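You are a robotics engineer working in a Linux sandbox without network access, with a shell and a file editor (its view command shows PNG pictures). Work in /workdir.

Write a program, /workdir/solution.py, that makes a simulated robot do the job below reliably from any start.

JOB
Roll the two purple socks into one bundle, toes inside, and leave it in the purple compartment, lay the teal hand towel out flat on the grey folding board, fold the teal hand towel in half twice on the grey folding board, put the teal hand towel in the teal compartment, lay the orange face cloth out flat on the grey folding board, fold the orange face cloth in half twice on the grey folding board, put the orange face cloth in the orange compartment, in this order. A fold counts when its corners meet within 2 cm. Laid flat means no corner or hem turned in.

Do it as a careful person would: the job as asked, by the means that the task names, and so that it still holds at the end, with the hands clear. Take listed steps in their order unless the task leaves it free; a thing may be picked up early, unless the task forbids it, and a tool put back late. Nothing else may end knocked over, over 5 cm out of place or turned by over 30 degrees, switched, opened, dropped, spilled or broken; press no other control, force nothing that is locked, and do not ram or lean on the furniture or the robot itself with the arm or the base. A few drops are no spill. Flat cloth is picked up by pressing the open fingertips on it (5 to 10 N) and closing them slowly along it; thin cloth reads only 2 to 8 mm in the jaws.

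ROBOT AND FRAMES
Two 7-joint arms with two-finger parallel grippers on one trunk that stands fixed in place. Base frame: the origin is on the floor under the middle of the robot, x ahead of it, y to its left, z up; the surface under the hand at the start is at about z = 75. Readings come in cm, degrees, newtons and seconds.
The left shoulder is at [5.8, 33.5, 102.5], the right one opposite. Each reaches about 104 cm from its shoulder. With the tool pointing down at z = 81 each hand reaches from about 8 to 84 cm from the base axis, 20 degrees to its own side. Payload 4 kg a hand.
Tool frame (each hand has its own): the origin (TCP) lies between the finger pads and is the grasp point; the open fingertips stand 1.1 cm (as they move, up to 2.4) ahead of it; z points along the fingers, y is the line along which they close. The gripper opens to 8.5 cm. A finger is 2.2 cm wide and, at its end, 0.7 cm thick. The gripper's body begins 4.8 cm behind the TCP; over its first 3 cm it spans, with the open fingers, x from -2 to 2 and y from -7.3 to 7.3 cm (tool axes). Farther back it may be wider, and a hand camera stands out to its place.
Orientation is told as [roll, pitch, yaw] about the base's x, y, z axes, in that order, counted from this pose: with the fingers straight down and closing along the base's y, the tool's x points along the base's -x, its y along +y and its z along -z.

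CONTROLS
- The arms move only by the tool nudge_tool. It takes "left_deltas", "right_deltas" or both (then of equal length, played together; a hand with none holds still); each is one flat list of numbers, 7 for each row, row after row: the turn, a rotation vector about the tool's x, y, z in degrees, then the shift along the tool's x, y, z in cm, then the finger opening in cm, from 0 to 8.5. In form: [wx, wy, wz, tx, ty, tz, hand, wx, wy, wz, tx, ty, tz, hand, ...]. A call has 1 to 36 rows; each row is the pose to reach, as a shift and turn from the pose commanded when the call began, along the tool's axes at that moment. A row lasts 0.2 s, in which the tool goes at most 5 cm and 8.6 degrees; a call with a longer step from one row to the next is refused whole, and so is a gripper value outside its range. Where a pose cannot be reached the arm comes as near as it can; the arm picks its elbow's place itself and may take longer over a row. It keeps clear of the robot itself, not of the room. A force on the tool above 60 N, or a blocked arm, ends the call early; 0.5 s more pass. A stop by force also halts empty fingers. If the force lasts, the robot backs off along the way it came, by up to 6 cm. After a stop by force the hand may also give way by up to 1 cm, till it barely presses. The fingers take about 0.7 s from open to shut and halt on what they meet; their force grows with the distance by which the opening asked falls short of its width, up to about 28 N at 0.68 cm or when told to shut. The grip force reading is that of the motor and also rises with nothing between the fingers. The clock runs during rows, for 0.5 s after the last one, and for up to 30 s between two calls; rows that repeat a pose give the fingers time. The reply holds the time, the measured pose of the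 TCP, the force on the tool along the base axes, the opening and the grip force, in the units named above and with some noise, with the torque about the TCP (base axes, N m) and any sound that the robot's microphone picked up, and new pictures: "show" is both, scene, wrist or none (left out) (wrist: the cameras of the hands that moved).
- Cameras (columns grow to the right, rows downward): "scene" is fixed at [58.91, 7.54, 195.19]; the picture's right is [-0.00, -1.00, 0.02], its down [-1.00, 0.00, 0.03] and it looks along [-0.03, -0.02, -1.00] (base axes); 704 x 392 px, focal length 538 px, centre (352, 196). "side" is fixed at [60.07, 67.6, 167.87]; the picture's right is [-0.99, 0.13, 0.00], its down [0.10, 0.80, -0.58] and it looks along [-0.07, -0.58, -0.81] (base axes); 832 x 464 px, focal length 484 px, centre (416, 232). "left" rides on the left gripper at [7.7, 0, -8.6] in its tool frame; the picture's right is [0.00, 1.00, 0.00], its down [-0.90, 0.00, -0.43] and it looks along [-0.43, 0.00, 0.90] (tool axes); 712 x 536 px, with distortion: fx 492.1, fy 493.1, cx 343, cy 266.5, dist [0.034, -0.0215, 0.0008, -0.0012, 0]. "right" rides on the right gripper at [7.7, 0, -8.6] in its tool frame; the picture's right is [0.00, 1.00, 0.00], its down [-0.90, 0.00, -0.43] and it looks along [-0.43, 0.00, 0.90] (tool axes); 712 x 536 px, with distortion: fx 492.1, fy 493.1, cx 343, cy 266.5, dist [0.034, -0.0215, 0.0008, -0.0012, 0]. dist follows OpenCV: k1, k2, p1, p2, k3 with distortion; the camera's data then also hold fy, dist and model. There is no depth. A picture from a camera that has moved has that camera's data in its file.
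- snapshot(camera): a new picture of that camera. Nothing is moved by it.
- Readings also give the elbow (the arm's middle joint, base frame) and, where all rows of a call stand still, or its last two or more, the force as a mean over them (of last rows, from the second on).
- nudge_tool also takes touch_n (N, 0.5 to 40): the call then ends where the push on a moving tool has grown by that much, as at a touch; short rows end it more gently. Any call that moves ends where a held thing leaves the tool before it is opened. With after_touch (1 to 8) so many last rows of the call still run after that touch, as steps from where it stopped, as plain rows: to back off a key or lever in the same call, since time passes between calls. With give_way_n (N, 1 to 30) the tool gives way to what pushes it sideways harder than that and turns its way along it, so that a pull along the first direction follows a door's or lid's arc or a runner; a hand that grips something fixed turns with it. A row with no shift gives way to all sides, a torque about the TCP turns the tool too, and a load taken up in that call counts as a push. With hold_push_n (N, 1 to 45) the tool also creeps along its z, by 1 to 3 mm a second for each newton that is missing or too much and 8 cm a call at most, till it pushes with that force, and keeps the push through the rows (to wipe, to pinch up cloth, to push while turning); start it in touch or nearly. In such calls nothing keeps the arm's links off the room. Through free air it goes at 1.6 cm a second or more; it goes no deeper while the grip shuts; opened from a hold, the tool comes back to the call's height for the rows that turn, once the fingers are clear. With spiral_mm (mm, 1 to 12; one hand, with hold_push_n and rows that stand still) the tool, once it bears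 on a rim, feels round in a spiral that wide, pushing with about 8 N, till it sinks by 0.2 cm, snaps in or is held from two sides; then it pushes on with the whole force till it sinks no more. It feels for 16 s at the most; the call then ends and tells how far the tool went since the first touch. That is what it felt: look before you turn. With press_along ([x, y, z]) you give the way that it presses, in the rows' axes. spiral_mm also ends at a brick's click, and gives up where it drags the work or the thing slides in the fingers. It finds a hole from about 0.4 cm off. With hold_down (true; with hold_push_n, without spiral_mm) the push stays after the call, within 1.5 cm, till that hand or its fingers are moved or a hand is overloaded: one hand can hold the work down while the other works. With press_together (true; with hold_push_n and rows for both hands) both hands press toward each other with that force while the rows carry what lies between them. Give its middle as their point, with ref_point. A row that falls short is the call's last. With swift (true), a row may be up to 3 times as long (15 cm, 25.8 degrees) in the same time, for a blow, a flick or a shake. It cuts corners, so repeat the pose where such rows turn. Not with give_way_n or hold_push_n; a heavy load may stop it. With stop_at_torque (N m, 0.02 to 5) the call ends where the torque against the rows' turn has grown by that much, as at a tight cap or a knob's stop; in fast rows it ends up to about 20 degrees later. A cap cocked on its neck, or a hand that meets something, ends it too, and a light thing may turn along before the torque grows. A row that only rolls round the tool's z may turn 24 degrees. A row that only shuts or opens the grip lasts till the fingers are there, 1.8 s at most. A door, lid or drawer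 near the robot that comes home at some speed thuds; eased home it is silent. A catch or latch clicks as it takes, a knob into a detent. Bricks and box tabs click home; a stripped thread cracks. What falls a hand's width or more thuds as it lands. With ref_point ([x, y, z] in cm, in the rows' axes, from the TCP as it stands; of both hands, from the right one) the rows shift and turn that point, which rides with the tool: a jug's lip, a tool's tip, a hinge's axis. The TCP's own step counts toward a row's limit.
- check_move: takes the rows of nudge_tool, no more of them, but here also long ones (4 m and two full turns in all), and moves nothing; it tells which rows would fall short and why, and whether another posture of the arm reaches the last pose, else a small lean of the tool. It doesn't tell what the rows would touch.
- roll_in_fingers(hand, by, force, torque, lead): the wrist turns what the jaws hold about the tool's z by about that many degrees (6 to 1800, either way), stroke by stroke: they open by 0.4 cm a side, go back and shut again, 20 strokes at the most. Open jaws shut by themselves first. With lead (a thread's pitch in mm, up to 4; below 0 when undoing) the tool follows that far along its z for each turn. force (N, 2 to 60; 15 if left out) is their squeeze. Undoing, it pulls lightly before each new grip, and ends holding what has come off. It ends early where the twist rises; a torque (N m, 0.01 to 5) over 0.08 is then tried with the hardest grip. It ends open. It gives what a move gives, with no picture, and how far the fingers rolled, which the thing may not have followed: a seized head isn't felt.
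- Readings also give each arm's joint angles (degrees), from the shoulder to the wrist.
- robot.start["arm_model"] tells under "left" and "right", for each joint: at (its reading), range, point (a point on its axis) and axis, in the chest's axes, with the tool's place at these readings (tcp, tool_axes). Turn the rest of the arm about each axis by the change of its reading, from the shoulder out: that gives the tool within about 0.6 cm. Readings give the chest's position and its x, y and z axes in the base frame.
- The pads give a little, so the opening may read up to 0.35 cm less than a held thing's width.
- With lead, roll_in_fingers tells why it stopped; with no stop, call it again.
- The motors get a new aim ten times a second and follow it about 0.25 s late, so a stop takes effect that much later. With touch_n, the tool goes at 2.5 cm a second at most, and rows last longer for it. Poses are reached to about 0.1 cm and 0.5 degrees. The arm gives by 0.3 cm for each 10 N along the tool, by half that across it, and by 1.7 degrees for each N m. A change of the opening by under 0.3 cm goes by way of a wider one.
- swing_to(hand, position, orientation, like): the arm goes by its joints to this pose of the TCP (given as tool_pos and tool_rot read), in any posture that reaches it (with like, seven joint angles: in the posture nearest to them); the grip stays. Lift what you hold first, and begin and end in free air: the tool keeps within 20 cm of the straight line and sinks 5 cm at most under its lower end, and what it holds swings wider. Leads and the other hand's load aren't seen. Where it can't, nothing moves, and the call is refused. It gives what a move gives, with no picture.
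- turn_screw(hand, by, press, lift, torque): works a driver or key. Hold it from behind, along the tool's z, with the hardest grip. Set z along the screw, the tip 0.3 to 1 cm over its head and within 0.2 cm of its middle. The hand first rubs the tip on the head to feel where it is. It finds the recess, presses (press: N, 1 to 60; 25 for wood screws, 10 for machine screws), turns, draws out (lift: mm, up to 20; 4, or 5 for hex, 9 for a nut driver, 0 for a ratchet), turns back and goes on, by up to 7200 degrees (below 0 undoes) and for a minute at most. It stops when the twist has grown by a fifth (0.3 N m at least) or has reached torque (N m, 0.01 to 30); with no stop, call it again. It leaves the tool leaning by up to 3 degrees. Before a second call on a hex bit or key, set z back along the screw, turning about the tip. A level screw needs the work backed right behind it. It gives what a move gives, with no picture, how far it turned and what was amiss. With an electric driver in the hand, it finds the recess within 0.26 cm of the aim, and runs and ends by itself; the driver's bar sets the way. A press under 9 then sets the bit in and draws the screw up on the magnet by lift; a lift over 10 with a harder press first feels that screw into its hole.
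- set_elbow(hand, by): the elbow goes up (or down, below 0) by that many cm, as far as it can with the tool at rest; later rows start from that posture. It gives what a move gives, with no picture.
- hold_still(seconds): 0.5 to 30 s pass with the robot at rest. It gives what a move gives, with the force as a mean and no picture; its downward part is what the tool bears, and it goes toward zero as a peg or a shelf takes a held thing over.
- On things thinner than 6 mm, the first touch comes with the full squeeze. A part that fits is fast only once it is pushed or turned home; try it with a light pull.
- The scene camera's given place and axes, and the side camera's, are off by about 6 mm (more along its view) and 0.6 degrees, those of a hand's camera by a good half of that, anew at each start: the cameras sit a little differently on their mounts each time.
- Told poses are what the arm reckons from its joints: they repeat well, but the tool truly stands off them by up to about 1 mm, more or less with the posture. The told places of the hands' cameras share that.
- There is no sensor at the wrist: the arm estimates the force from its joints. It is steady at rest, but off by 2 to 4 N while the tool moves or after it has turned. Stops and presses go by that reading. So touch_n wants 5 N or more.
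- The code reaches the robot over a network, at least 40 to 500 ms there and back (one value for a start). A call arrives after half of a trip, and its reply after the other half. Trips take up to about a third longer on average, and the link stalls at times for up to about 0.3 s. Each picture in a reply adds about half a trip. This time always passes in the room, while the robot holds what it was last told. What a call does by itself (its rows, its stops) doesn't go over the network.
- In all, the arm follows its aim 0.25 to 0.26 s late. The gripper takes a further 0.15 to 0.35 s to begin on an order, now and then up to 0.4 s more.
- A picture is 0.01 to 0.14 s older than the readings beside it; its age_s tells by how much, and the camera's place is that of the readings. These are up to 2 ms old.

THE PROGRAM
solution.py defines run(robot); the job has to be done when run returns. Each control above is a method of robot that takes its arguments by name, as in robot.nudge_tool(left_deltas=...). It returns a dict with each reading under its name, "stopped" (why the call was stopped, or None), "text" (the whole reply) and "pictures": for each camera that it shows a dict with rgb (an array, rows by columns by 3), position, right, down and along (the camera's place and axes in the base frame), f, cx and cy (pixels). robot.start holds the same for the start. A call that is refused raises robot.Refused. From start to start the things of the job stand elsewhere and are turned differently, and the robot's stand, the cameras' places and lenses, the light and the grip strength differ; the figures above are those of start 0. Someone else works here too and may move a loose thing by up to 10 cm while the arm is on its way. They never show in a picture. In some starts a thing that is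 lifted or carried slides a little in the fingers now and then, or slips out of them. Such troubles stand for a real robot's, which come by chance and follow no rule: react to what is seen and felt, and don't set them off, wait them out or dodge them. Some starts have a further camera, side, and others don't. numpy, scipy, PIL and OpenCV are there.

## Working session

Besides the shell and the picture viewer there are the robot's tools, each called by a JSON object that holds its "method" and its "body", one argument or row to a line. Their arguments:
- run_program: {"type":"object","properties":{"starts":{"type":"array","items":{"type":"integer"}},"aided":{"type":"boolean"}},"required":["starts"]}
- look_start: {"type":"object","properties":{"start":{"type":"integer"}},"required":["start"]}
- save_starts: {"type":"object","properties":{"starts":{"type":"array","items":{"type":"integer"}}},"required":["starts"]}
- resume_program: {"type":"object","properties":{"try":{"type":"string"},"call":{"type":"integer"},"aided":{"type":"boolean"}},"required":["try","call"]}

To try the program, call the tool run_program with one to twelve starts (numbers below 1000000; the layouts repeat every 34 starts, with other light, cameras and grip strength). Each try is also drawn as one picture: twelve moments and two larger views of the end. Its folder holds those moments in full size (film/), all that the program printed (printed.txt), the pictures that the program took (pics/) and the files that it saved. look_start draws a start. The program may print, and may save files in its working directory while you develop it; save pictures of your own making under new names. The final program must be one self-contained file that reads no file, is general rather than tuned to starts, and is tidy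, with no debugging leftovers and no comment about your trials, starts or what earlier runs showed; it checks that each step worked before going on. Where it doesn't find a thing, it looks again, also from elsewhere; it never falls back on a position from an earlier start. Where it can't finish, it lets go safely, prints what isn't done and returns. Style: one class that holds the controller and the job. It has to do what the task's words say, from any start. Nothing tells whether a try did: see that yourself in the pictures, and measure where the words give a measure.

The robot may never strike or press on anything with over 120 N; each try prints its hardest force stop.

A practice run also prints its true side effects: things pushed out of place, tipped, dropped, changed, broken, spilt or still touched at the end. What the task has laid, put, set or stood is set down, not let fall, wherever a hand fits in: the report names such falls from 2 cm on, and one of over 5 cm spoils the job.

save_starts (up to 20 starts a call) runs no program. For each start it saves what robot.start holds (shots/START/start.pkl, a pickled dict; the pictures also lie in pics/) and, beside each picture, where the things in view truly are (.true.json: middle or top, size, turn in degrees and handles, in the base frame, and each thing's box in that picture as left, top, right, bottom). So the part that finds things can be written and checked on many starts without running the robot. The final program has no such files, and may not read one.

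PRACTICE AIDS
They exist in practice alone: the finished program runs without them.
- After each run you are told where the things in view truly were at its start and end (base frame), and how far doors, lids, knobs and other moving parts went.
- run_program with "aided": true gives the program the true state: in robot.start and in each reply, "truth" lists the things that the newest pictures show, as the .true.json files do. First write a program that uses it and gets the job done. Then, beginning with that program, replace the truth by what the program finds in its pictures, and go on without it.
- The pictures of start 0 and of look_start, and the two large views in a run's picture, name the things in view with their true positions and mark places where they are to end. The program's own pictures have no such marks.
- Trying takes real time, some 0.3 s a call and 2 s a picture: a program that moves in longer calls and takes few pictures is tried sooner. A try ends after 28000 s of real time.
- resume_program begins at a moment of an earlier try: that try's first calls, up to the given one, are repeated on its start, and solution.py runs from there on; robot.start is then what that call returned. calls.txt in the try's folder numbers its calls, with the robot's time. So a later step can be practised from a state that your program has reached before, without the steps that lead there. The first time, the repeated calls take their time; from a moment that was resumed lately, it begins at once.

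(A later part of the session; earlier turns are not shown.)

```bash
cd /workdir/dev; cat c_see.py d_socks.py
```

```text
    # Pictures

    def camera(self, name, corrected=True):
        """A camera's last picture with its place and axes (right, down, along) in the board's frame."""
        picture = self.state['pictures'][name]
        axes = self.axes.T @ np.stack([picture[k] for k in ('right', 'down', 'along')], 1)
        place = self.local(*picture['position'])
        if corrected and name in self.mount:
            place, axes = self.remounted(place, axes, self.mount[name])
        return picture, place, axes

    @staticmethod
    def remounted(place, axes, error):
        return place + axes @ error[:3], axes @ Rotation.from_rotvec(error[3:], degrees=True).as_matrix()

    def sample(self, name, points, corrected=True):
        """What a camera shows at these points: log colour, and how steeply each is seen (0 where it isn't)."""
        picture, place, axes = self.camera(name, corrected)
        rays = (points - place).astype('f4')
        x, y, depth = np.moveaxis(rays @ axes.astype('f4'), -1, 0)
        x, y = (np.clip(k / np.maximum(depth, 1e-3), -3, 3) for k in (x, y))
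        r2 = x * x + y * y
        seen = (depth > 1) & (r2 < 2.5)
        if name in HANDS:
            seen &= (y < 0.09) | (np.abs(x) < 0.27) & (self.grip[name] > 8)
        if 'dist' in picture:
            k1, k2, p1, p2, k3 = map(float, picture['dist'])
            q = 1 + r2 * (k1 + r2 * (k2 + r2 * k3))
            x, y = x * q + 2 * p1 * x * y + p2 * (r2 + 2 * x * x), y * q + p1 * (r2 + 2 * y * y) + 2 * p2 * x * y
        col, row = picture['cx'] + picture['f'] * x, picture['cy'] + picture.get('fy', picture['f']) * y
        height, width = picture['rgb'].shape[:2]
        seen &= (col > 1) & (col < width - 2) & (row > 1) & (row < height - 2)
        smooth = cv2.GaussianBlur(picture['rgb'].astype('f4'), (0, 0), 0.7)
        colour = np.log(cv2.remap(smooth, col.astype('f4'), row.astype('f4'), cv2.INTER_LINEAR) + 4)
        return colour - self.white.get(name, 0), seen * -rays[..., 2] / np.linalg.norm(rays, axis=-1)

    def chart(self, cameras, z, anew=True):
        """Join the cameras' last pictures into one plan of the table at height z, with the mat's grey as zero."""
        if anew:
            self.plan, self.steep, self.crease = np.zeros(GRID.shape, 'f4'), np.zeros(U.shape, 'f4'), np.zeros(U.shape, 'f4')
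        for name in cameras:
            colour, steep = self.sample(name, GRID + z * UP)
            better, both = steep > self.steep, (np.minimum(steep, self.steep) > 0.7)
            if area(both) > 50:
                colour += np.median(self.plan[both] - colour[both])
            self.plan[better] = colour[better]
            self.crease[better] = ndimage.gaussian_gradient_magnitude(colour.mean(-1), 1.0)[better] / CELL
            self.steep = np.maximum(self.steep, steep)
        self.seen = self.steep > 0

    def tints(self):
        r, g, b = np.moveaxis(cv2.GaussianBlur(self.plan, (0, 0), 0.8), -1, 0)
        return r - g, b - g, g

    def coloured(self, colour):
        """Where the plan shows the colour of the socks or of one of the cloths."""
        red, blue, light = self.tints()
        if colour == 'purple':
            mask = (red + blue > 0.3) & (red > 0.05) & (blue > 0.12)
        elif colour == 'orange':
            mask = (red - blue > np.where(ON_MAT, 0.5, 0.8)) & (red > 0.2)
        else:
            mask = (red < -0.2) & (blue > -0.25)
        mask = morph(mask & self.seen & (light > -2.2), cv2.MORPH_OPEN, 0.15)
        if colour == 'teal' and mask.any():
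            total, weight = (cv2.blur(k.astype('f4'), (41, 41)) for k in (light * mask, mask))
            mask |= morph(mask, cv2.MORPH_CLOSE, 1.5) & (light > total / (weight + 1e-6) + 0.12)
        return mask

    def eye(self, hand, target, height):
        """A pose from which the hand's camera looks at target, from straight above if the arm reaches."""
        target, yaw = at(target, 0), 90 * SIDE[hand]
        outward = heading(target - self.shoulder(hand))
        for lean in sorted(range(-30, 66, 3), key=abs):
            axes = tilt(outward, lean) @ attitude(yaw, 25.5, -yaw)
            point = target - axes @ (height * CAMERA_AIM + CAMERA)
            if self.reaches(hand, point, axes):
                break
        return point, axes, OPEN

    def park(self, hand):
        return self.eye(hand, vec(np.clip(self.local(52, 0, 0)[0], -12, 0), 33 * SIDE[hand]), 38)

    def look(self, z, targets=(vec(-2, 18), vec(-2, -18)), height=39.0):
        """Chart the board with both hands' cameras."""
        self.travel({h: self.eye(h, target, height) for h, target in zip(HANDS, targets)}, show='wrist')
        self.need_pictures(HANDS)
        self.chart(HANDS, z)

    def look_at(self, hand, target, z, height=36.0, anew=True):
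        """Chart a place with one hand's camera; the other hand makes room."""
        poses = {h: self.eye(h, target, height) if h == hand else self.park(h) for h in HANDS}
        self.travel(poses, show='wrist')
        self.need_pictures([hand])
        self.chart([hand], z, anew)

    def need_pictures(self, cameras):
        pictures = dict(self.state.get('pictures') or {})
        for name in cameras:
            if name not in pictures:
                pictures.update(self.call('snapshot', camera=name)['pictures'])
        self.state['pictures'] = pictures

    def moved(self, hands, colour, mask):
        """Whether the hands' cameras show a thing to lie otherwise than in mask."""
        self.need_pictures(hands)
        self.chart(hands, 0.6)
        near = np.zeros(U.shape, bool)
        for h in hands:
            near |= np.linalg.norm(GRID - at(self.tip(h), 0), axis=-1) < 8
        return area(morph((self.coloured(colour) != mask) & near & self.seen, cv2.MORPH_OPEN, 0.8)) > 6

    # Finding the board and the compartments

    def survey(self):
        for hand in HANDS:
            if self.wound_up(hand):
                self.swing(hand, self.pos(hand), self.rot(hand))
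        self.state['pictures'] = self.robot.start['pictures']
        if not self.spot_board():
            for hand in HANDS:
                self.swing(hand, vec(38, 48 * SIDE[hand], 108), attitude(45 * SIDE[hand]))
            self.state['pictures'] = {}
            self.need_pictures(self.robot.start['pictures'])
            if not self.spot_board():
                raise GaveUp('the folding board was not found')
        self.touch_board()
        self.calibrate()

    def spot_board(self):
        """Find roughly, by the fixed cameras, a grey oblong with purple on it and wood round it."""
        x, y = np.meshgrid(np.arange(0, 130, 0.5), np.arange(-110, 130, 0.5), indexing='ij')
        fixed = [name for name in self.state['pictures'] if name not in HANDS]
        warm, purple = np.zeros(x.shape, 'f4'), np.zeros(x.shape, 'f4')
        for name in fixed:
            colour, steep = self.sample(name, np.stack([x, y, 0 * x + 76], -1))
            r, g, b = np.moveaxis(colour, -1, 0)
            warm += (r - b > 0.2) * (steep > 0) / len(fixed)
            purple += (r + b - 2 * g > 0.3) * (b > g) * (steep > 0) / len(fixed)
        best = (0.0,)
        dx, dy = np.meshgrid(*[np.arange(-32, 32.1, 0.5)] * 2, indexing='ij')
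        for yaw in range(-88, 90, 2):
            c, s, _ = way(yaw)
            out = np.maximum(np.abs(dx * c + dy * s) - MAT[0], np.abs(dy * c - dx * s) - MAT[1]) + 0.5
            ring, brim, inside = ((k / k.sum()).astype('f4') for k in ((out > 0) & (out < 2.5), (out <= 0) & (out > -2.5), out <= 0))
            score = cv2.filter2D(warm, -1, ring - brim - inside) + cv2.filter2D(purple, -1, inside)
            k = np.unravel_index(np.argmax(score), score.shape)
            best = max(best, (float(score[k]), x[k], y[k], yaw))
        self.spot_score = best[0]
        if best[0] < 0.45:
            return False
        self.origin, self.axes = vec(best[1], best[2], 76), turn(UP, best[3])
        for name in fixed:
            self.balance(name)
        self.chart(fixed[:1], 0)
        return True

    def balance(self, name):
        """Take the colour in which a camera shows the mat as its white."""
        self.white.pop(name, None)
        colour, steep = self.sample(name, GRID[::5, ::5])
        r, g, b = np.moveaxis(colour, -1, 0)
        grey = ON_MAT[::5, ::5] & (steep > 0) & (np.abs(r + b - 2 * g) < 0.15) & (r - b < 0.15) & (g > 4)
        if grey.sum() > 50:
            self.white[name] = np.median(colour[grey], 0)

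    def touch_board(self):
        """Feel the board's height on a bare spot."""
        bare = ndimage.distance_transform_edt(ON_MAT & ~self.coloured('purple')) * CELL
        hand = self.nearer_hand(0 * UP)
        spot = GRID.reshape(-1, 3)[np.argmax(np.minimum(bare, 5) - 0.01 * np.linalg.norm(GRID - self.shoulder(hand), axis=-1))]
        point, axes = self.fit(hand, spot + 2.5 * UP, attitude(90 * SIDE[hand]))
        self.travel({h: (point + 2 * UP, axes, 0) if h == hand else self.park(h) for h in HANDS})
        self.move({hand: [(point,), (), ()]})
        if not self.move({hand: [(point - 6 * UP,)]}, step=0.3, touch_n=7):
            self.move({hand: [()] * 4}, hold_push_n=5)
            self.origin[2] += (self.pos(hand) - over(0 * UP, self.rot(hand), 0))[2]

    def mat_edges(self, hand):
        """Rays, in the camera's axes, to the mat's edges: for each edge its normal and the rays."""
        _, place, axes = self.camera(hand, False)
        across, found = np.arange(-3, 3.01, 0.05), []
        for k in range(4):
            normal, along = way(90 * k), way(90 * k + 90)
            feet = MAT[k % 2] * normal + np.arange(3 - MAT[1 - k % 2], MAT[1 - k % 2] - 3, 0.5)[:, None] * along
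            colour, steep = self.sample(hand, feet[:, None] + across[:, None] * normal, False)
            warmth = ndimage.gaussian_filter1d(colour[..., 0] - colour[..., 2], 1.0, axis=1)
            points = []
            for foot, profile, seen in zip(feet, warmth, steep > 0):
                i = np.argmax(profile > 0.28)
                if 12 < i < len(across) - 8 and seen[i - 12:i + 8].all() and np.abs(profile[i - 12:i - 6]).max() < 0.1:
                    points.append(foot + np.interp(0.28, profile[i - 1:i + 1], across[i - 1:i + 1]) * normal)
            if len(points) > 8:
                found.append((hand, place, axes, k, (np.array(points) - place) @ axes))
        return found

    def calibrate(self):
        """Fit the board's place and the mounting errors of the hands' cameras to the mat's edges in several views."""
        edges = []
        for view in range(3):
            if view == 0:
                poses = {h: self.eye(h, vec(-2, 16 * SIDE[h]), 39) for h in HANDS}
            else:
                poses = {h: (*self.fit(h, vec((-1, -12)[view - 1], 17 * SIDE[h], 18), attitude((180, 20)[view - 1] * SIDE[h]), OPEN), OPEN)
                         for h in HANDS}
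            self.travel(poses, show='wrist')
            self.need_pictures(HANDS)
            for h in HANDS:
                if view == 0:
                    self.balance(h)
                edges += self.mat_edges(h)
        if len({edge[3] for edge in edges}) < 4:
            raise GaveUp('the edges of the folding board were not found')

        def misfit(x):
            parts = [np.r_[8 * (x[3:5] - MAT), x[5:]] * 0.28]
            for hand, place, axes, k, rays in edges:
                place, axes = self.remounted(place, axes, x[5:11] if hand == 'left' else x[11:])
                rays = rays @ axes.T
                hits = place - rays * place[2] / rays[:, 2:]
                parts.append((hits - at(x, 0)) @ way(90 * k + x[2]) - x[3 + k % 2])
            return np.concatenate(parts)

        self.fitted = optimize.least_squares(misfit, np.r_[0, 0, 0, MAT, np.zeros(12)], loss='soft_l1', f_scale=0.08)
        x = self.fitted.x
        self.mount = {'left': x[5:11], 'right': x[11:]}
        self.origin, self.axes = self.origin + self.axes @ at(x, 0), self.axes @ turn(UP, x[2])

    def compartments(self):
        """The floors of the three compartments in the plan, by colour."""
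        red, blue, light = self.tints()
        floors = {'purple': (red + blue > 0.35) & (blue > 0.15), 'teal': (red < -0.3) & (blue > -0.25),
                  'orange': (red - blue > 1.0)}
        found = {}
        for colour, mask in floors.items():
            for part in blobs(morph(mask & self.seen & ~AT_BOARD, cv2.MORPH_OPEN, 0.5), 100):
                _, size, _ = cv2.minAreaRect(outline(part)[:, :2].astype('f4'))
                if area(part) > 0.8 * size[0] * size[1]:
                    found.setdefault(colour, []).append(box(part))
        return found

    def find_sorter(self):
        """Find the three compartments that lie side by side: by a fixed camera or a hand's, then from close by."""
        def side_by_side():
            found = self.compartments()
            for purple in found.get('purple', []):
                near = {c: min(found[c], key=lambda k: length(k.mean(0) - purple.mean(0))) for c in found}
                if len(near) == 3 and all(length(k.mean(0) - purple.mean(0)) < 24 for k in near.values()):
                    return near
            return None

        self.need_pictures(['scene'])
        self.balance('scene')
        self.chart(['scene'], FLOOR)
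        rough = side_by_side()
        places = [(np.min(list(rough.values()), (0, 1)) + np.max(list(rough.values()), (0, 1))) / 2] if rough else []
        for place in places + [vec(0, -42, 0), vec(0, 42, 0)]:
            hand = self.nearer_hand(place)
            for u in (-8.5, 8.5):
                self.look_at(hand, place + vec(u, 2 * SIDE[hand], 0), FLOOR, 40, anew=u < 0)
            self.bins = side_by_side() or rough
            if self.bins:
                return
        raise GaveUp('the compartments were not found')

    def check_sorter(self, colour):
        """Look whether an empty compartment still stands where it was found; if not, find the sorter anew."""
        self.view_compartment(colour)
        floor = within(self.bins[colour], 0.8) & self.seen
        if area(floor & self.coloured(colour)) < 0.9 * area(floor):
            self.find_sorter()

    def view_compartment(self, colour):
        middle = self.bins[colour].mean(0)
        hand = self.nearer_hand(middle)
        corner = self.bins[colour][HANDS.index(hand)]
        self.look_at(hand, vec(middle[0] - 1.5, corner[1] - 6 * SIDE[hand], 0), FLOOR + 1.5, 40)

    def contents(self, colour):
        """The mask of the thing in the compartment of its own colour, which is paler than the floor; or None."""
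        red, blue, light = self.tints()
        depth = np.dstack([red, blue]) @ TINT[colour] / length(TINT[colour]) ** 2
        pale, inside = light - 1.5 * depth, within(self.bins[colour], 0.3) & self.seen
        if area(inside) < 100:
            return None
        parts = blobs(morph(inside & (pale > np.percentile(pale[inside], 75) - PALER[colour]), cv2.MORPH_OPEN, 0.35), 30)
        return parts[0] if parts and 0.6 < np.median(depth[parts[0]]) < 1.15 else None

    def loose(self, colour):
        """Where the plan shows the socks or a cloth, leaving out their compartment's floor and the things beyond it."""
        sorter = np.mean(list(self.bins.values()), (0, 1))
        mask = self.coloured(colour) & ~within(self.bins[colour], -1.0) & (V * np.sign(sorter[1]) < abs(sorter[1]) + 17)
        contents = self.contents(colour)
        return mask if contents is None else morph(mask | contents, cv2.MORPH_CLOSE, 0.8)

    def search(self, colour, places):
        """Look at these places in turn; gives the middle of the socks or the cloth where they show, or None."""
        for place in places:
            self.look_at(self.nearer_hand(place), place, 0.5, 40)
            parts = blobs(self.loose(colour), 40)
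            if parts:
                return GRID[parts[0]].mean(0)
        return None

    # Socks

    @staticmethod
    def sock_ends(mask):
        """The toe and the cuff of a sock: for each the middle of the end and the direction into the sock."""
        points, ends = GRID[mask][::3], []
        end = points.mean(0)
        for _ in range(2):
            end = points[np.argmax(np.linalg.norm(points - end, axis=1))]
            near = points[np.linalg.norm(points - end, axis=1) < 17]
            inward = unit(near.mean(0) - end)
            for _ in range(5):
                depth = (near - end) @ inward
                first, second = (near[np.argsort(np.abs(depth - k))[:800]].mean(0) for k in (6, 12))
                inward = unit(second - first)
            depth = (near - first) @ inward
            ends.append((np.sum(depth < depth.min() + 2), first + depth.min() * inward, inward))
        return [end[1:] for end in sorted(ends, key=lambda end: end[0])]

    def stack_socks(self):
        """Lay the farther sock on the nearer one; gives the toe end and the heading of the foot."""
        lower, moves = None, []
        for _ in range(8):
            self.look(0.3)
            socks = blobs(self.coloured('purple') & AT_BOARD, 120)
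            if len(socks) > 1:
                lower, upper = sorted(socks[:2], key=lambda mask: U[mask].mean())
                carry, moves = GRID[lower].mean(0) - GRID[upper].mean(0), []
                for source, goal, depth in zip(self.sock_ends(upper), self.sock_ends(lower), (5.5, 2.5)):
                    aside = 2.6 * np.sign(np.cross(source[1], carry)[2])
                    places = [end + depth * inward + aside * np.cross(UP, inward) for end, inward in (source, goal)]
                    moves.append((*places, heading(source[1]), wrap(heading(goal[1]) - heading(source[1]))))
                self.carry_sock(dict(zip(HANDS, sorted(moves, key=lambda move: -move[0][1]))))
            elif socks:
                astray = socks[0] * (0 if lower is None else ndimage.distance_transform_edt(~lower) * CELL)
                if astray.max() < 4.5:
                    toe, _ = self.sock_ends(socks[0])
                    return toe[0], heading(toe[1])
                farthest = GRID.reshape(-1, 3)[np.argmax(astray)]
                spot = GRID[socks[0] & (np.linalg.norm(GRID - farthest, axis=-1) < 4)].mean(0)
                _, goal, along, _ = min(moves, key=lambda move: length(move[1] - spot))
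                goal = goal if length(goal - spot) < 20 else min(GRID[lower][::20], key=lambda p: length(p - spot))
                self.carry_sock({self.nearer_hand(spot, goal): (spot, goal, along, 0)})
        raise GaveUp('the socks could not be laid on each other')

    def carry_sock(self, moves):
        """Pinch a sock and lay it elsewhere; moves: for each hand the spot, its goal, the sock's heading and its turn."""
        grips = {h: (at(spot, 0.3), attitude(self.wrist_yaw(h, along + 90, 180)), 2.5, 0 * UP) for h, (spot, _, along, _) in moves.items()}
        if self.pinch(grips, ('purple', self.coloured('purple'))):
            paths = {}
            for h, (_, goal, _, twist) in moves.items():
                axes = turn(UP, twist) @ grips[h][1]
                paths[h] = [(self.pos(h) + 4 * UP,), self.fit(h, at(goal, 4.2), axes), self.fit(h, at(goal, 1.0), axes)]
            self.move(paths, step=2.5)
        self.let_go(moves)

    def roll_socks(self, rear, course):
        """Turn the toe end over and over toward the cuffs; gives the bundle's place and the heading of the last turn."""
        hand = 'left' if way(course)[1] > 0 else 'right'
        anchor, turns = vec(np.clip(self.local(56, 0, 0)[0], -9, -4), -6 * SIDE[hand], 0), 0

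        def square(course, lean=0.0):
            return attitude(course + 90 * SIDE[hand], lean, course + 180)

        for _ in range(14):
            view = at(rear + 4 * way(course) + 1.5 * way(course + 90 * SIDE[hand]), 15)
            self.travel({h: (*self.fit(h, view, square(course)), OPEN) if h == hand else self.park(h) for h in HANDS}, show='wrist')
            self.need_pictures([hand])
            self.chart([hand], 0.8)
            socks = blobs(self.coloured('purple') & AT_BOARD, 20)
            if not socks:
                self.look(0.8)
                socks = blobs(self.coloured('purple') & AT_BOARD, 20)
                if not socks:
                    break
            points, ahead, across = GRID[socks[0]], way(course), way(course + 90)
            near = points[np.linalg.norm(points - rear, axis=1) < 6 + max(6, np.linalg.norm(points - rear, axis=1).min())] - rear
            depth = near @ ahead
            rear = rear + np.percentile(depth, 1) * ahead + (near[depth < np.percentile(depth, 1) + 3] @ across).mean() * across
            reach, width = 4.5 + 0.5 * turns, min(4.5 + 0.4 * turns, 7.5)
            hinge = rear + reach * ahead
            onward = (np.abs(np.linalg.norm(points - hinge, axis=1) - 7) < 1) & ((points - hinge) @ ahead > 2)
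            if np.percentile((points - rear) @ ahead, 99) < reach + 4:
                return points.mean(0), course
            bend = np.clip(wrap(heading(points[onward].mean(0) - hinge) - course), -25, 25) if onward.sum() > 100 else 0.0
            if not self.pinch({hand: (rear + (width / 2 - 1) * ahead, square(course), width, 0 * UP)}, push=6):
                self.let_go([hand])
                continue
            back = -np.clip((hinge - anchor) @ ahead, 0, reach) * ahead if abs(course) < 80 else 0 * UP
            held, hinge, onto = self.tip(hand) + back, hinge + back, way(course + bend)
            self.move({hand: [(self.pos(hand) + back + 1.2 * UP,),
                              self.fit(hand, at(0.6 * held + 0.4 * hinge, 0.6 * reach), square(course)),
                              self.fit(hand, at(hinge + 0.5 * onto, reach - 0.5), square(course + bend / 2, 8)),
                              self.fit(hand, at(hinge + (reach - 2) * onto, 0.5 + 0.3 * turns), square(course + bend, 15)), ()]}, step=2)
            self.let_go([hand], self.state[hand + '_opening'] + 2, 0.25 * UP, 3 * onto)
            rear, course, turns = hinge, course + bend, turns + 1
        raise GaveUp('the socks could not be rolled up')

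    def stow_socks(self, place, course):
        """Carry the bundle to its compartment and set it down on its loose end."""
        self.check_sorter('purple')
        goal = self.bins['purple'].mean(0)
        hand = self.nearer_hand(place, goal)
        for _ in range(5):
            self.look_at(hand, place, 2.0, 32)
            parts = blobs(self.loose('purple'), 20)
            if not parts:
                place = self.search('purple', [goal / 2, vec(0, 0, 0), -goal / 2])
                if place is None:
                    break
                continue
            place, yaw = GRID[parts[0]].mean(0), self.wrist_yaw(hand, course + 90, 180)
            if area(parts[0]) > 230:
                raise GaveUp('the socks do not lie in one bundle')
            if not self.pinch({hand: (at(place, 0.3), attitude(yaw), OPEN, 0 * UP)}, ('purple', self.coloured('purple')), push=5):
                self.let_go([hand], OPEN)
                continue
            twist = wrap(90 - course, 0, 180)
            axes, trail = attitude(yaw + twist), way(course + twist)
            self.move({hand: [(self.pos(hand) + 8 * UP,), self.fit(hand, at(goal + 4 * trail, 8), axes),
                              self.fit(hand, at(goal + 2.5 * trail, 3.5), axes), self.fit(hand, at(goal, FLOOR + 0.4), axes), ()]}, step=3)
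            self.let_go([hand], 7.0)
            self.view_compartment('purple')
            bundle = self.contents('purple')
            if bundle is not None and area(bundle) > 60:
                return
        raise GaveUp('the sock bundle could not be put in its compartment')
```

```bash
cd /workdir/dev; cat e_cloth.py f_fold.py g_job.py
```

```text
    # Laying a cloth flat

    def cloth(self, colour):
        """The mask of the cloth where it lies on the board, or None."""
        parts = blobs(self.coloured(colour) & AT_BOARD, 40)
        return parts[0] if parts else None

    def corners(self, colour, mask):
        """The pointed places of an outline, each with the chance that it is one of the cloth's own corners.

        An own corner is square, lies far out, has plain cloth behind it and no deep shadow beside it, as a fold has.
        """
        rim, found = outline(mask), []
        creases = GRID[morph(mask, cv2.MORPH_ERODE, 0.5) & (self.crease > 0.3)]
        unseen = GRID[morph(mask, cv2.MORPH_DILATE, 0.3) & ~(self.seen & AT_BOARD)]
        tangent, light = np.roll(rim, -4, 0) - np.roll(rim, 4, 0), ndimage.gaussian_filter(self.plan.mean(-1), 0.7)
        outward = np.cross(tangent / (np.linalg.norm(tangent, axis=1)[:, None] + 1e-9), UP)
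        shade = light[cell(rim + 0.2 * outward)] - light[cell(rim + 0.9 * outward)]
        ahead, behind = np.roll(rim, -18, 0) - rim, np.roll(rim, 18, 0) - rim
        angles = np.degrees(np.arctan2(np.cross(ahead, behind)[:, 2], (ahead * behind).sum(1))) % 360
        middle = GRID[mask].mean(0)
        for i in np.flatnonzero((angles == ndimage.minimum_filter1d(angles, 31, mode='wrap')) & (angles < 140)):
            around, beside = np.roll(rim, -i, 0) - rim[i], np.roll(shade, -i)
            edges = [unit(around[s * 28] - around[s * 6]) for s in (1, -1)]
            spread, point = (abs(wrap(heading(a) - heading(b))) for a, b in (edges, around[[5, -5]]))
            plain = np.sort(np.r_[np.linalg.norm(creases - rim[i], axis=1), [6.0] * 9])[8]
            cut = (np.linalg.norm(unseen - rim[i], axis=1) < 1.5).any()
            odds = (0.86 + 0.56 * min(plain, 3.5) + 5.5 * length(rim[i] - middle) / np.hypot(*CLOTH_SIZE[colour]) - 1.3 * cut
                    - 0.011 * abs(spread - 86) - 0.035 * point - 1.8 * (np.median(beside[12:42]) + np.median(beside[-42:-12])))
            found.append({'index': i, 'place': rim[i], 'inward': unit(edges[0] + edges[1]), 'plain': plain, 'held': False,
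                          'hems': [heading(around[s * 50] - around[s * 6]) for s in (1, -1)], 'merit': 1 / (1 + np.exp(-odds))})
        return found

    def fetch(self, colour):
        """Lift the cloth out of the tray, or from where it lies, and trail it onto the board."""
        sorter = np.mean(list(self.bins.values()), (0, 1))
        places = [vec(0, -41 * np.sign(sorter[1]), 0), vec(0, sorter[1], 0), vec(-16, 12, 0), vec(-16, -12, 0)]
        for attempt in range(6):
            place = self.search(colour, places)
            if place is None:
                continue
            hand = self.nearer_hand(place)
            self.look_at(hand, place + vec(0, 6 * SIDE[hand], 0), 0.5, 34)
            parts = [m for m in blobs(self.loose(colour), 40) if length(GRID[m].mean(0) - place) < 15]
            if not parts:
                continue
            depth = ndimage.distance_transform_edt(parts[0]) * CELL
            points = GRID[depth >= min(2.6 + 0.5 * attempt, depth.max())]
            toward = vec(-1, SIDE[hand], 0) if length(place - sorter) < 20 else -at(np.sign(points.mean(0)), 0)
            grip = at(points[np.argmax(points @ toward)], FLOOR + 0.6), attitude(90 * SIDE[hand]), 4.0, 0 * UP
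            if self.pinch({hand: grip}, (colour, self.coloured(colour))):
                self.trail(hand, colour)
                return
            self.let_go([hand])
        raise GaveUp(f'the {colour} cloth could not be found and picked up')

    def trail(self, hand, colour):
        """Let the cloth hang from one hand, then lay it across the board, low end first."""
        other = HANDS[hand == 'left']
        self.travel({other: self.park(other)})
        hang, side = np.hypot(*CLOTH_SIZE[colour]) - 4, SIDE[hand]
        axes, start = attitude(90 * side, 20, -90 * side), self.tip(hand)
        end = min(hang / 2 - 1, 17.0)
        path = [at(start, max(start[2], 18)), vec(np.clip(start[0], -7, -2), start[1], hang), vec(-2, (end - hang + 5) * side, hang + 1)]
        laying = [vec(-2, (end - hang + 7) * side, hang - 6), vec(-2, (end - 6) * side, 7), vec(-2, end * side, 1.2)]
        self.move({hand: [self.fit(hand, p, axes) for p in path] + [(), ()] + [self.fit(hand, p, axes) for p in laying]})
        self.last_held, self.missed = [self.tip(hand)], []
        self.let_go([hand], 4.0)

    def misses(self, place):
        return sum(length(place - p) < 4 for p in self.missed)

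    def pick_pair(self, colour, mask):
        """Two corners by which to hang the cloth, at best the ends of a long edge; and whether that edge lies free."""
        rim, (long, short) = outline(mask), CLOTH_SIZE[colour]
        corners = [c for c in self.corners(colour, mask) if -MAT[0] - 3 < c['place'][0] < MAT[0] + 1]
        nearly_flat = area(mask) > 0.78 * long * short
        for place in self.last_held if corners and not nearly_flat else []:
            corner = min(corners, key=lambda c: length(c['place'] - place) - 3 * c['merit'])
            corner['held'] |= length(corner['place'] - place) < 7
        curtain = len(self.last_held) == 2
        diagonal = curtain and length(self.last_held[0] - self.last_held[1]) > long - 2
        best = (-np.inf, None)
        for one in corners:
            for other in corners:
                chord = other['place'] - one['place']
                span, along = length(chord), unit(chord)
                arc = np.roll(rim, -one['index'], 0)[:(other['index'] - one['index']) % len(rim)]
                if length(chord + 4.2 * (other['inward'] - one['inward'])) < 14 or 2 * len(arc) > len(rim):
                    continue
                misfit, held = abs(0.1 * len(arc) - long), one['held'] + other['held']
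                edge = misfit < 4 and np.abs(np.cross(arc - one['place'], along)[:, 2]).max() < 4.5
                score = (0, 0.6 * diagonal, -4)[held] - 0.14 * min(misfit, 15) - 2.5 * np.clip(span - long - nearly_flat, 0, 2)
                score += 2.3 * curtain * along[1] ** 2 - 0.9 * (long > short + 5 and abs(span - short) < 2.5)
                for corner, course in ((one, heading(chord)), (other, heading(-chord))):
                    score += 3 * corner['merit'] - 0.03 * min([45] + [abs(wrap(hem - course)) for hem in corner['hems']])
                    score -= 1.5 * self.misses(corner['place']) + 0.25 * nearly_flat * max(4.5 - corner['plain'], 0)
                if score > best[0]:
                    best = score, (one, other, edge)
        return best[1]

    def edge_grip(self, point, inward, yaw, depth, cant, sideways=None):
        """A grip with one finger off the cloth's edge at point and the other on the cloth."""
        spare = 0.9
        axes = tilt(heading(inward), cant) @ attitude(yaw, 0 if sideways is None else 12, 0 if sideways is None else heading(sideways))
        return at(point + (depth - spare) / 2 * inward, 0.25), axes, depth + spare, (depth + spare) / 2 * inward

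    def lay_line(self, colour):
        """How far to the left of the board's middle a cloth is laid: toward the robot's middle, away from the sorter."""
        room = max(MAT[1] - 2 - CLOTH_SIZE[colour][0] / 2, 0)
        return 0.7 * np.clip(self.local(60, 0, 0)[1], -room, room) - 0.6 * np.sign(self.bins[colour][0, 1])

    def spread(self, colour, one, other, edge):
        """Hang the cloth taut between both hands and lay it down like a curtain."""
        long, short = CLOTH_SIZE[colour]
        inward = heading(other['place'] - one['place']) + 90
        held = dict(zip(HANDS, sorted((one, other), key=lambda c: -c['place'][1])))
        line, grips = heading(held['left']['place'] - held['right']['place']), {}
        for h, corner in held.items():
            yaw, along, misses = line - 90 + 90 * SIDE[h], line + 90 + 90 * SIDE[h], self.misses(corner['place'])
            bend = min((wrap(hem - along) for hem in corner['hems']), key=abs)
            if edge and corner['merit'] > 0.6 and corner['plain'] > 3.5 and abs(bend) < 30 and not misses:
                grips[h] = self.edge_grip(corner['place'] + 1.6 * way(along + bend), way(inward + bend), yaw + bend, 2.4, 4, way(along + bend))
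            else:
                spot = corner['place'] + (4.2 + 0.7 * misses) * corner['inward']
                grips[h] = at(spot, 0.6), attitude(yaw, 12, along), min(4.8 + 1.5 * misses, 8), 0 * UP
        gap = length(grips['left'][0] - grips['right'][0])
        for h, (tip, axes, width, shift) in grips.items():
            grips[h] = tip, tilt(line + 90 + 90 * SIDE[h], np.clip(3 * (20 - gap), 0, 18)) @ axes, width, shift

        def carry(*stations, **options):
            return self.move({h: [self.fit(h, centre + SIDE[h] * span / 2 * way(line),
                                           attitude(line - 90 + 90 * SIDE[h], np.clip(72 - 3 * span, 12, 30), line + 90 + 90 * SIDE[h]))
                                  for centre, line, span in stations] + [()] for h in HANDS}, **options)

        if self.pinch(grips, (colour, self.coloured(colour))):
            self.move({h: [(self.pos(h) + 3 * UP,), (), ()] for h in HANDS}, step=1.5)
        if not all(map(self.holds, HANDS)):
            self.missed += [held[h]['place'] for h in HANDS if not self.holds(h)]
            self.move({h: [(self.pos(h) - np.clip(self.tip(h)[2] - 1.5, 0, 2.5) * self.holds(h) * UP,)] for h in HANDS})
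            self.let_go(HANDS, 4.5)
            return
        centre, span = (self.tip('left') + self.tip('right')) / 2, max(length(self.tip('left') - self.tip('right')) - 2, 14)
        hang, v = short - 1.5 if edge else short + 5, self.lay_line(colour)
        high = vec(4, v, hang + 6)
        carry((at(centre, 9), line, span), ((at(centre, 9) + high) / 2, (line + 90) / 2, span), (high, 90, span))
        most = long - 2.5 if edge else np.hypot(long, short) - 5
        if all(map(self.holds, HANDS)) and most > span:
            self.move({h: [(self.pos(h) + vec(0, SIDE[h] * (most - span) / 2, 0),)] for h in HANDS}, step=0.4, touch_n=5, retries=0)
        span = length(self.tip('left') - self.tip('right'))
        self.note('span', span)
        for h in HANDS:
            if self.holds(h) and not all(map(self.holds, HANDS)):
                self.trail(h, colour)
                return
        end = -12.5 if edge else -11.0
        profile = ((11.5, hang + 5), (11.5, hang), (-2.5, 9.5), (end + 2, 2.6), (end, 0.7))
        carry(*[(vec(u, v, z), 90, min(span - 1, 36)) for u, z in profile], step=3)
        self.last_held, self.missed = [vec(end, v + SIDE[h] * span / 2, 0) for h in HANDS], []
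        self.let_go(HANDS, 3.6, vec(-1.8, 0, 0))

    def lies_flat(self, colour, mask):
        """Whether the cloth shows whole with sharp corners, square to the board, long side across, and all on the board."""
        long, short = CLOTH_SIZE[colour]
        corners, rim = box(mask), outline(mask)
        sides = np.linalg.norm(corners - np.roll(corners, -1, 0), axis=1)
        blunt = []
        for corner in corners:
            around = np.roll(rim, -np.argmin(np.linalg.norm(rim - corner, axis=1)), 0) - corner
            blunt.append(abs(wrap(heading(around[22]) - heading(around[-22]))))
        self.note('sides', sides, area(mask), np.array(blunt), corners[:, :2].ravel())
        return (area(mask) > 0.955 * long * short and np.abs(sides - (long, short, long, short)).max() < 1.4 and max(blunt) < 112
                and abs(wrap(heading(corners[0] - corners[1]) - 90)) < 12 and corners[:, 0].max() < 15
                and (np.abs(corners[:, :2]) < np.add(MAT, 0.6)).all())

    def flatten(self, colour):
        """Spread the cloth until it lies flat; gives its corners."""
        for _ in range(30):
            self.look(0.5)
            mask = self.cloth(colour)
            if mask is None:
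                self.fetch(colour)
            elif self.lies_flat(colour, mask):
                self.last_held, self.missed = [], []
                return box(mask)
            else:
                pair = self.pick_pair(colour, mask)
                if pair is None or len(self.missed) > 3:
                    self.shake_out(colour, mask)
                else:
                    self.spread(colour, *pair)
        raise GaveUp(f'the {colour} cloth could not be laid flat')

    def shake_out(self, colour, mask):
        """Lift the cloth by one corner and trail it anew."""
        corners = self.corners(colour, mask) or [{'place': GRID[mask].mean(0), 'inward': 0 * UP, 'merit': 0}]
        corner = max(corners, key=lambda c: c['merit'] - 0.4 * self.misses(c['place']) - 0.1 * max(c['place'][0] - 13, 0))
        misses = self.misses(corner['place'])
        spot = corner['place'] + (4.2 + 0.7 * misses) * corner['inward']
        hand = self.nearer_hand(spot, 0 * UP)
        other = HANDS[hand == 'left']
        self.travel({other: self.park(other)})
        if self.pinch({hand: (at(spot, 0.6), attitude(90 * SIDE[hand]), min(4.8 + 1.5 * misses, 8), 0 * UP)}):
            self.trail(hand, colour)
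        else:
            self.missed.append(corner['place'])
            self.let_go([hand], 4.5)


    # Folding

    def top_corner(self, mask, corner, outward):
        """The corner of the uppermost layer, bounded by the shadows along its hems, near a corner of the outline."""
        near = mask & (np.linalg.norm(GRID - corner, axis=-1) < 11)
        crease = ndimage.gaussian_filter(self.crease, 1.0)
        plain = near & (crease < np.median(crease[near]) + 0.125)
        middle = blobs(morph(plain, cv2.MORPH_OPEN, 1.3), 5)
        if not middle:
            return corner - 5 * outward
        points = GRID[ndimage.binary_dilation(middle[0], iterations=12, mask=plain)]
        return points[np.argmax(points @ outward)] + 0.4 * outward

    def layer_corners(self, mask, k, expected, drag):
        """Where the layers' corners lie at the near corner k of a folded cloth, the lowest first.

        The uppermost is seen; the others follow it by their shares in drag, and are bounded by the outline.
        """
        rim, outward = outline(mask), facing(box(mask), k)
        diagonal = unit(outward.sum(0))
        corner = rim[np.argmax(rim @ diagonal)]
        layers = expected + np.outer(drag, self.top_corner(mask, corner, diagonal) - expected[-1])
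        for direction in outward:
            reach, out = np.max(rim[np.linalg.norm(rim - corner, axis=1) < 3.0] @ direction), layers @ direction
            bounded = np.minimum(out[:-1], reach + 0.1)
            if reach > out[-1] + 0.7:
                bounded[np.argmax(out[:-1])] = reach - 0.05
            layers[:-1] += np.outer(bounded - out[:-1], direction)
        return layers

    def has_size(self, mask, colour, shares):
        """Whether a mask is an oblong whose sides are about these shares of the cloth's."""
        if mask is None:
            return False
        corners, sides = box(mask), np.multiply(CLOTH_SIZE[colour], shares)
        found = np.linalg.norm(corners - np.roll(corners, -1, 0), axis=1).reshape(2, 2).mean(0)
        return np.abs(found - sides).max() < 3.5 and area(mask) > 0.85 * np.prod(found)

    def turn_over(self, grips, goals, cant, height, full):
        """Carry the held edges in an arc to their goals and brush them down; whether they stayed in the fingers.

        Jaws that read less than full have let some cloth slip through, and go that much farther.
        """
        starts = {h: at(self.tip(h), 0) for h in goals}
        courses = {h: unit(goals[h] - starts[h]) for h in goals}

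        def axes(h, share):
            return tilt(heading(courses[h]), -cant * (1 + share)) @ grips[h][1]

        def arc(h, stations):
            chord = goals[h] - starts[h]
            return [self.fit(h, starts[h] + f * chord + (z * length(chord) / 2 + f * height) * UP, axes(h, f)) for f, z in stations]

        self.move({h: arc(h, ((0.08, 0.3), (0.3, 0.72), (0.55, 0.82), (0.8, 0.52))) for h in goals}, step=2.5)
        self.note('late')
        goals = {h: goals[h] + np.clip(6.5 * (full - self.state[h + '_opening']), -0.3, 1.6) * courses[h] for h in goals}
        self.move({h: arc(h, ((0.95, 0.16), (1, 0))) + [()] for h in goals}, step=2.5)
        held, release = all(map(self.holds, goals)), {}
        self.note('put')
        for h, goal in goals.items():
            point, level = self.fit(h, at(goal + 4.2 * courses[h], height - 0.2), axes(h, 0), 5.0)
            release[h] = [(None, None, 5.0), (), (), (point, level), (point + 0.5 * courses[h] + 2 * UP,), (point + 6 * UP,)]
        self.move(release, step=2.2)
        return held

    def fold_first(self, colour, flat, lead):
        """Bring the two far corners onto the near ones, shifted by lead; whether both were held all the way."""
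        grips, goals = {}, {}
        for h, (far, near, far_other, near_other) in zip(HANDS, (flat[[3, 0, 2, 1]], flat[[2, 1, 3, 0]])):
            inward, along = unit(near - far), unit(far_other - far)
            grips[h] = self.edge_grip(far + 1.6 * along, inward, wrap(heading(inward) - 180) + 90 * SIDE[h], 2.7, 4, along)
            goals[h] = near + lead + 1.6 * unit(near_other - near) - 3.1 * inward
        if not self.pinch(grips, (colour, self.coloured(colour))):
            self.let_go(HANDS)
            return False
        self.note('pinched')
        return self.turn_over(grips, goals, 4, 1.7, 0.42)

    def stroke(self, strokes):
        """Slide the upper layer along with closed fingertips; strokes: for each hand the corner, its facing and its shift."""
        poses = {}
        for h, (corner, outward, shift) in strokes.items():
            spot = corner - (3.2 + 4 * (outward @ shift < -0.7 * max(length(shift), 1))) @ outward
            poses[h] = self.fit(h, at(spot, 0.9), attitude(90 * SIDE[h], 12 * (len(strokes) - 1), -90 * SIDE[h]))
        self.travel({h: (poses[h][0] + 4 * UP, poses[h][1], 0) if h in poses else self.park(h) for h in HANDS})
        self.move({h: [poses[h]] for h in poses}, step=1.5)
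        self.move({h: [()] * 4 + [(self.pos(h) + 1.25 * shift + 0.5 * unit(shift),), (), ()] for h, (_, _, shift) in strokes.items()},
                  step=0.4, hold_push_n=2)
        self.move({h: [(self.pos(h) + 1 * UP,), (self.pos(h) + 6 * UP,)] for h in poses})

    def true_up(self, colour, pairs, lead):
        """Stroke the halved cloth till its corners meet; gives the pair of corners at each end, or None."""
        drags = [(0, 1), (0, 1)]
        for strokes_left in range(4, -1, -1):
            self.look(1.0, (pairs[0][0] + vec(2, -1.5, 0), pairs[1][0] + vec(2, 1.5, 0)), 36)
            mask = self.cloth(colour)
            if not self.has_size(mask, colour, (1, 0.5)):
                return None
            pairs, strokes = [self.layer_corners(mask, k, pairs[k], drags[k]) for k in (0, 1)], {}
            for k, (lower, upper) in enumerate(pairs):
                if length(lower + lead - upper) > (0.7 if strokes_left > 2 else 1.0):
                    strokes[HANDS[k]] = upper, facing(box(mask), k), lower + lead - upper
            gap, drags = max(map(widest, pairs)), [(0.55 * (h in strokes), 1) for h in HANDS]
            self.note('first', np.array(pairs)[..., :2].ravel(), gap)
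            if not strokes or not strokes_left or gap > 6:
                return pairs if gap < 1.9 else None
            self.stroke(strokes)

    def fold_second(self, colour, pairs, stay):
        """Bring one end of the halved cloth onto the other (stay: 0 where the left end stays, 1 for the right).

        Gives where the four corners should then lie, or None if the end was not gripped.
        """
        hand, other, half, shown = HANDS[1 - stay], HANDS[stay], box(self.cloth(colour)), self.coloured(colour)
        ends = [pair.mean(0) - 3.0 * facing(half, stay)[0] for pair in pairs]
        inward, moving = unit(ends[stay] - ends[1 - stay]), pairs[1 - stay]
        margin = abs((moving[1] - moving[0]) @ inward) / 2
        grips = {hand: self.edge_grip(ends[1 - stay] - margin * inward, inward, wrap(heading(inward) + 90, 150 * SIDE[hand], 180), 3.6, 8)}
        self.travel({other: self.park(other)})
        if not self.pinch(grips, (colour, shown)):
            self.let_go([hand])
            return None
        self.note('pinched')
        self.turn_over(grips, {hand: ends[stay] - (3.8 - margin) * inward}, 8, 2.6, 0.68)
        skew = (facing(half, 1 - stay) @ (moving[1] - moving[0]) + (-0.3, 2.0)) @ facing(half, stay)
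        return np.vstack([pairs[stay], pairs[stay].mean(0) + skew / 2, pairs[stay].mean(0) - skew / 2])

    def view_packet(self, colour, stay, expected, drag):
        """Look at the quartered cloth; gives its four corners, or None if it has lost its shape."""
        self.look_at(HANDS[stay], expected[0] + vec(2, -3 * SIDE[HANDS[stay]], 0), 1.6, 36)
        mask = self.cloth(colour)
        return self.layer_corners(mask, stay, expected, drag) if self.has_size(mask, colour, (0.5, 0.5)) else None

    def fold(self, colour, flat, stay):
        """Fold the flat cloth in half twice; gives its four corners, the lowest first, or None.

        The inner layer takes the shorter way round the second fold, so the first fold leads by half of that.
        """
        lead = 0.95 * facing(flat, stay)[1]
        if not self.fold_first(colour, flat, lead):
            return None
        pairs = [np.array([corner, corner]) - 0.15 * facing(flat, stay)[0] for corner in flat[:2]]
        for _ in range(3):
            pairs = self.true_up(colour, pairs, lead)
            if pairs is None:
                return None
            expected = self.fold_second(colour, pairs, stay)
            if expected is not None:
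                return self.view_packet(colour, stay, expected, (0, 0, 1, 1))
        return None

    # Putting a cloth away

    def grip_packet(self, colour, stay, layers):
        """Pinch the quartered cloth by its four corners together; gives its outline's corners and the corners' places, or None."""
        hand, way_of = HANDS[stay], self.P['stow']
        for _ in range(3):
            layers = self.view_packet(colour, stay, layers, (1, 1, 1, 1))
            if layers is None:
                break
            packet = box(self.cloth(colour))
            inward, middle = -unit(facing(packet, stay).sum(0)), layers.mean(0)
            edge = middle + np.min((layers - middle) @ inward) * inward
            on_board = (np.abs(edge - inward)[:2] < np.add(MAT, 0.3)).all()
            grip = self.edge_grip(edge, inward, heading(inward) + 90 * SIDE[hand], way_of['depth'], way_of['cant'] if on_board else 8)
            self.note('before', dict(packet=packet, edge=edge, on_board=on_board))
            if self.pinch({hand: grip}, (colour, self.coloured(colour))):
                return packet, layers
            self.let_go([hand], 6.0)
        return None

    def stow_cloth(self, colour, stay, layers):
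        """Carry the quartered cloth hanging and lay it in its compartment; gives its four corners there, or None."""
        hand, way_of = HANDS[stay], self.P['stow']
        self.check_sorter(colour)
        gripped = self.grip_packet(colour, stay, layers)
        if gripped is None:
            return None
        self.note('pinched')
        (packet, layers), walls, spot, axes = gripped, self.destination(colour), at(self.tip(hand), 0), self.rot(hand)
        tail, square = packet[2 + stay] - spot, facing(walls, stay)
        hang = length(tail)
        lifting = [at(spot + f * tail, z * hang) for f, z in ((0.02, 0.25), (0.2, 0.6), (0.5, 0.9))] + [at(spot + 0.6 * tail, hang + 5)]
        self.move({hand: [self.fit(hand, p, axes) for p in lifting] + [()]}, step=2.3)
        self.note('hanging')
        twist = turn(UP, wrap(heading(square[0]) - heading(facing(packet, stay)[0])))
        spare = max(length(walls[0] - walls[1]) - length(packet[0] - packet[1]) - 7, 0) / 2
        goal = walls.mean(0) + twist @ (spot - packet.mean(0)) + (0.2, spare) @ square
        tail, axes, back, floor = twist @ tail, twist @ axes, unit(square.sum(0)), self.floor_z()
        laying = ((1, hang + 5 - floor), (1, hang + 0.5), (0.5, 0.75 * hang), (0.22, 0.42 * hang + 1), (0.06, way_of['height'] + 1.3), (0, way_of['height']))
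        if self.holds(hand):
            self.move({hand: [self.fit(hand, at(goal + f * tail, floor + z), axes) for f, z in laying] + [()]}, step=2, show='wrist')
        self.note('put', dict(goal=goal, expected=goal + (packet - spot) @ twist.T))
        self.release(hand, back, way_of)
        return self.view_stowed(colour, stay, layers @ twist.T)

    def destination(self, colour):
        return self.bins[colour]

    def floor_z(self):
        return FLOOR

    def release(self, hand, back, way_of):
        point = self.pos(hand) + 2.5 * back + 0.6 * UP
        swept = point + way_of['sweep'] * back + 0.3 * UP
        self.move({hand: [((self.pos(hand) + point) / 2, None, 2.5), (point, None, 5.0), (), (), (), (swept,), (swept + 2 * UP,), (swept + 6 * UP,)]}, step=2.2)

    def view_stowed(self, colour, stay, layers):
        self.view_compartment(colour)
        mask = self.contents(colour)
        return self.layer_corners(mask, stay, layers, (1, 1, 1, 1)) if self.has_size(mask, colour, (0.5, 0.5)) else None

    # The job

    def put_socks_away(self):
        self.stow_socks(*self.roll_socks(*self.stack_socks()))

    def put_cloth_away(self, colour):
        """Lay a cloth flat, fold it and stow it; begin again whenever its corners are seen too far apart."""
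        stay = HANDS.index(self.nearer_hand(self.bins[colour].mean(0)))
        for limit in GAP_LIMITS:
            layers = self.fold(colour, self.flatten(colour), stay)
            if layers is not None and widest(layers) < limit:
                layers = self.stow_cloth(colour, stay, layers)
                if layers is not None and widest(layers) < limit + 0.3:
                    return
        raise GaveUp(f'the {colour} cloth could not be folded and put in its compartment')

    def clear_hands(self):
        """Set down on the board whatever is held and take both hands out of the way."""
        holding = [h for h in HANDS if self.holds(h)]
        if holding:
            self.move({h: [self.fit(h, vec(-4, 10 * SIDE[h], z), self.rot(h)) for z in (max(self.tip(h)[2], 10), 2)] for h in holding})
            self.let_go(holding, 6.0)
        self.travel({h: self.park(h) for h in HANDS})

    def run(self):
        left = ['the purple socks', 'the teal hand towel', 'the orange face cloth']
        try:
            self.survey()
            self.find_sorter()
            self.put_socks_away()
            left.pop(0)
            for colour in CLOTH_SIZE:
                self.put_cloth_away(colour)
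                left.pop(0)
        except Exception as trouble:
            print(f'Stopped: {trouble}. Not done: {", ".join(left)}.')
        if self.bins:
            self.clear_hands()
```

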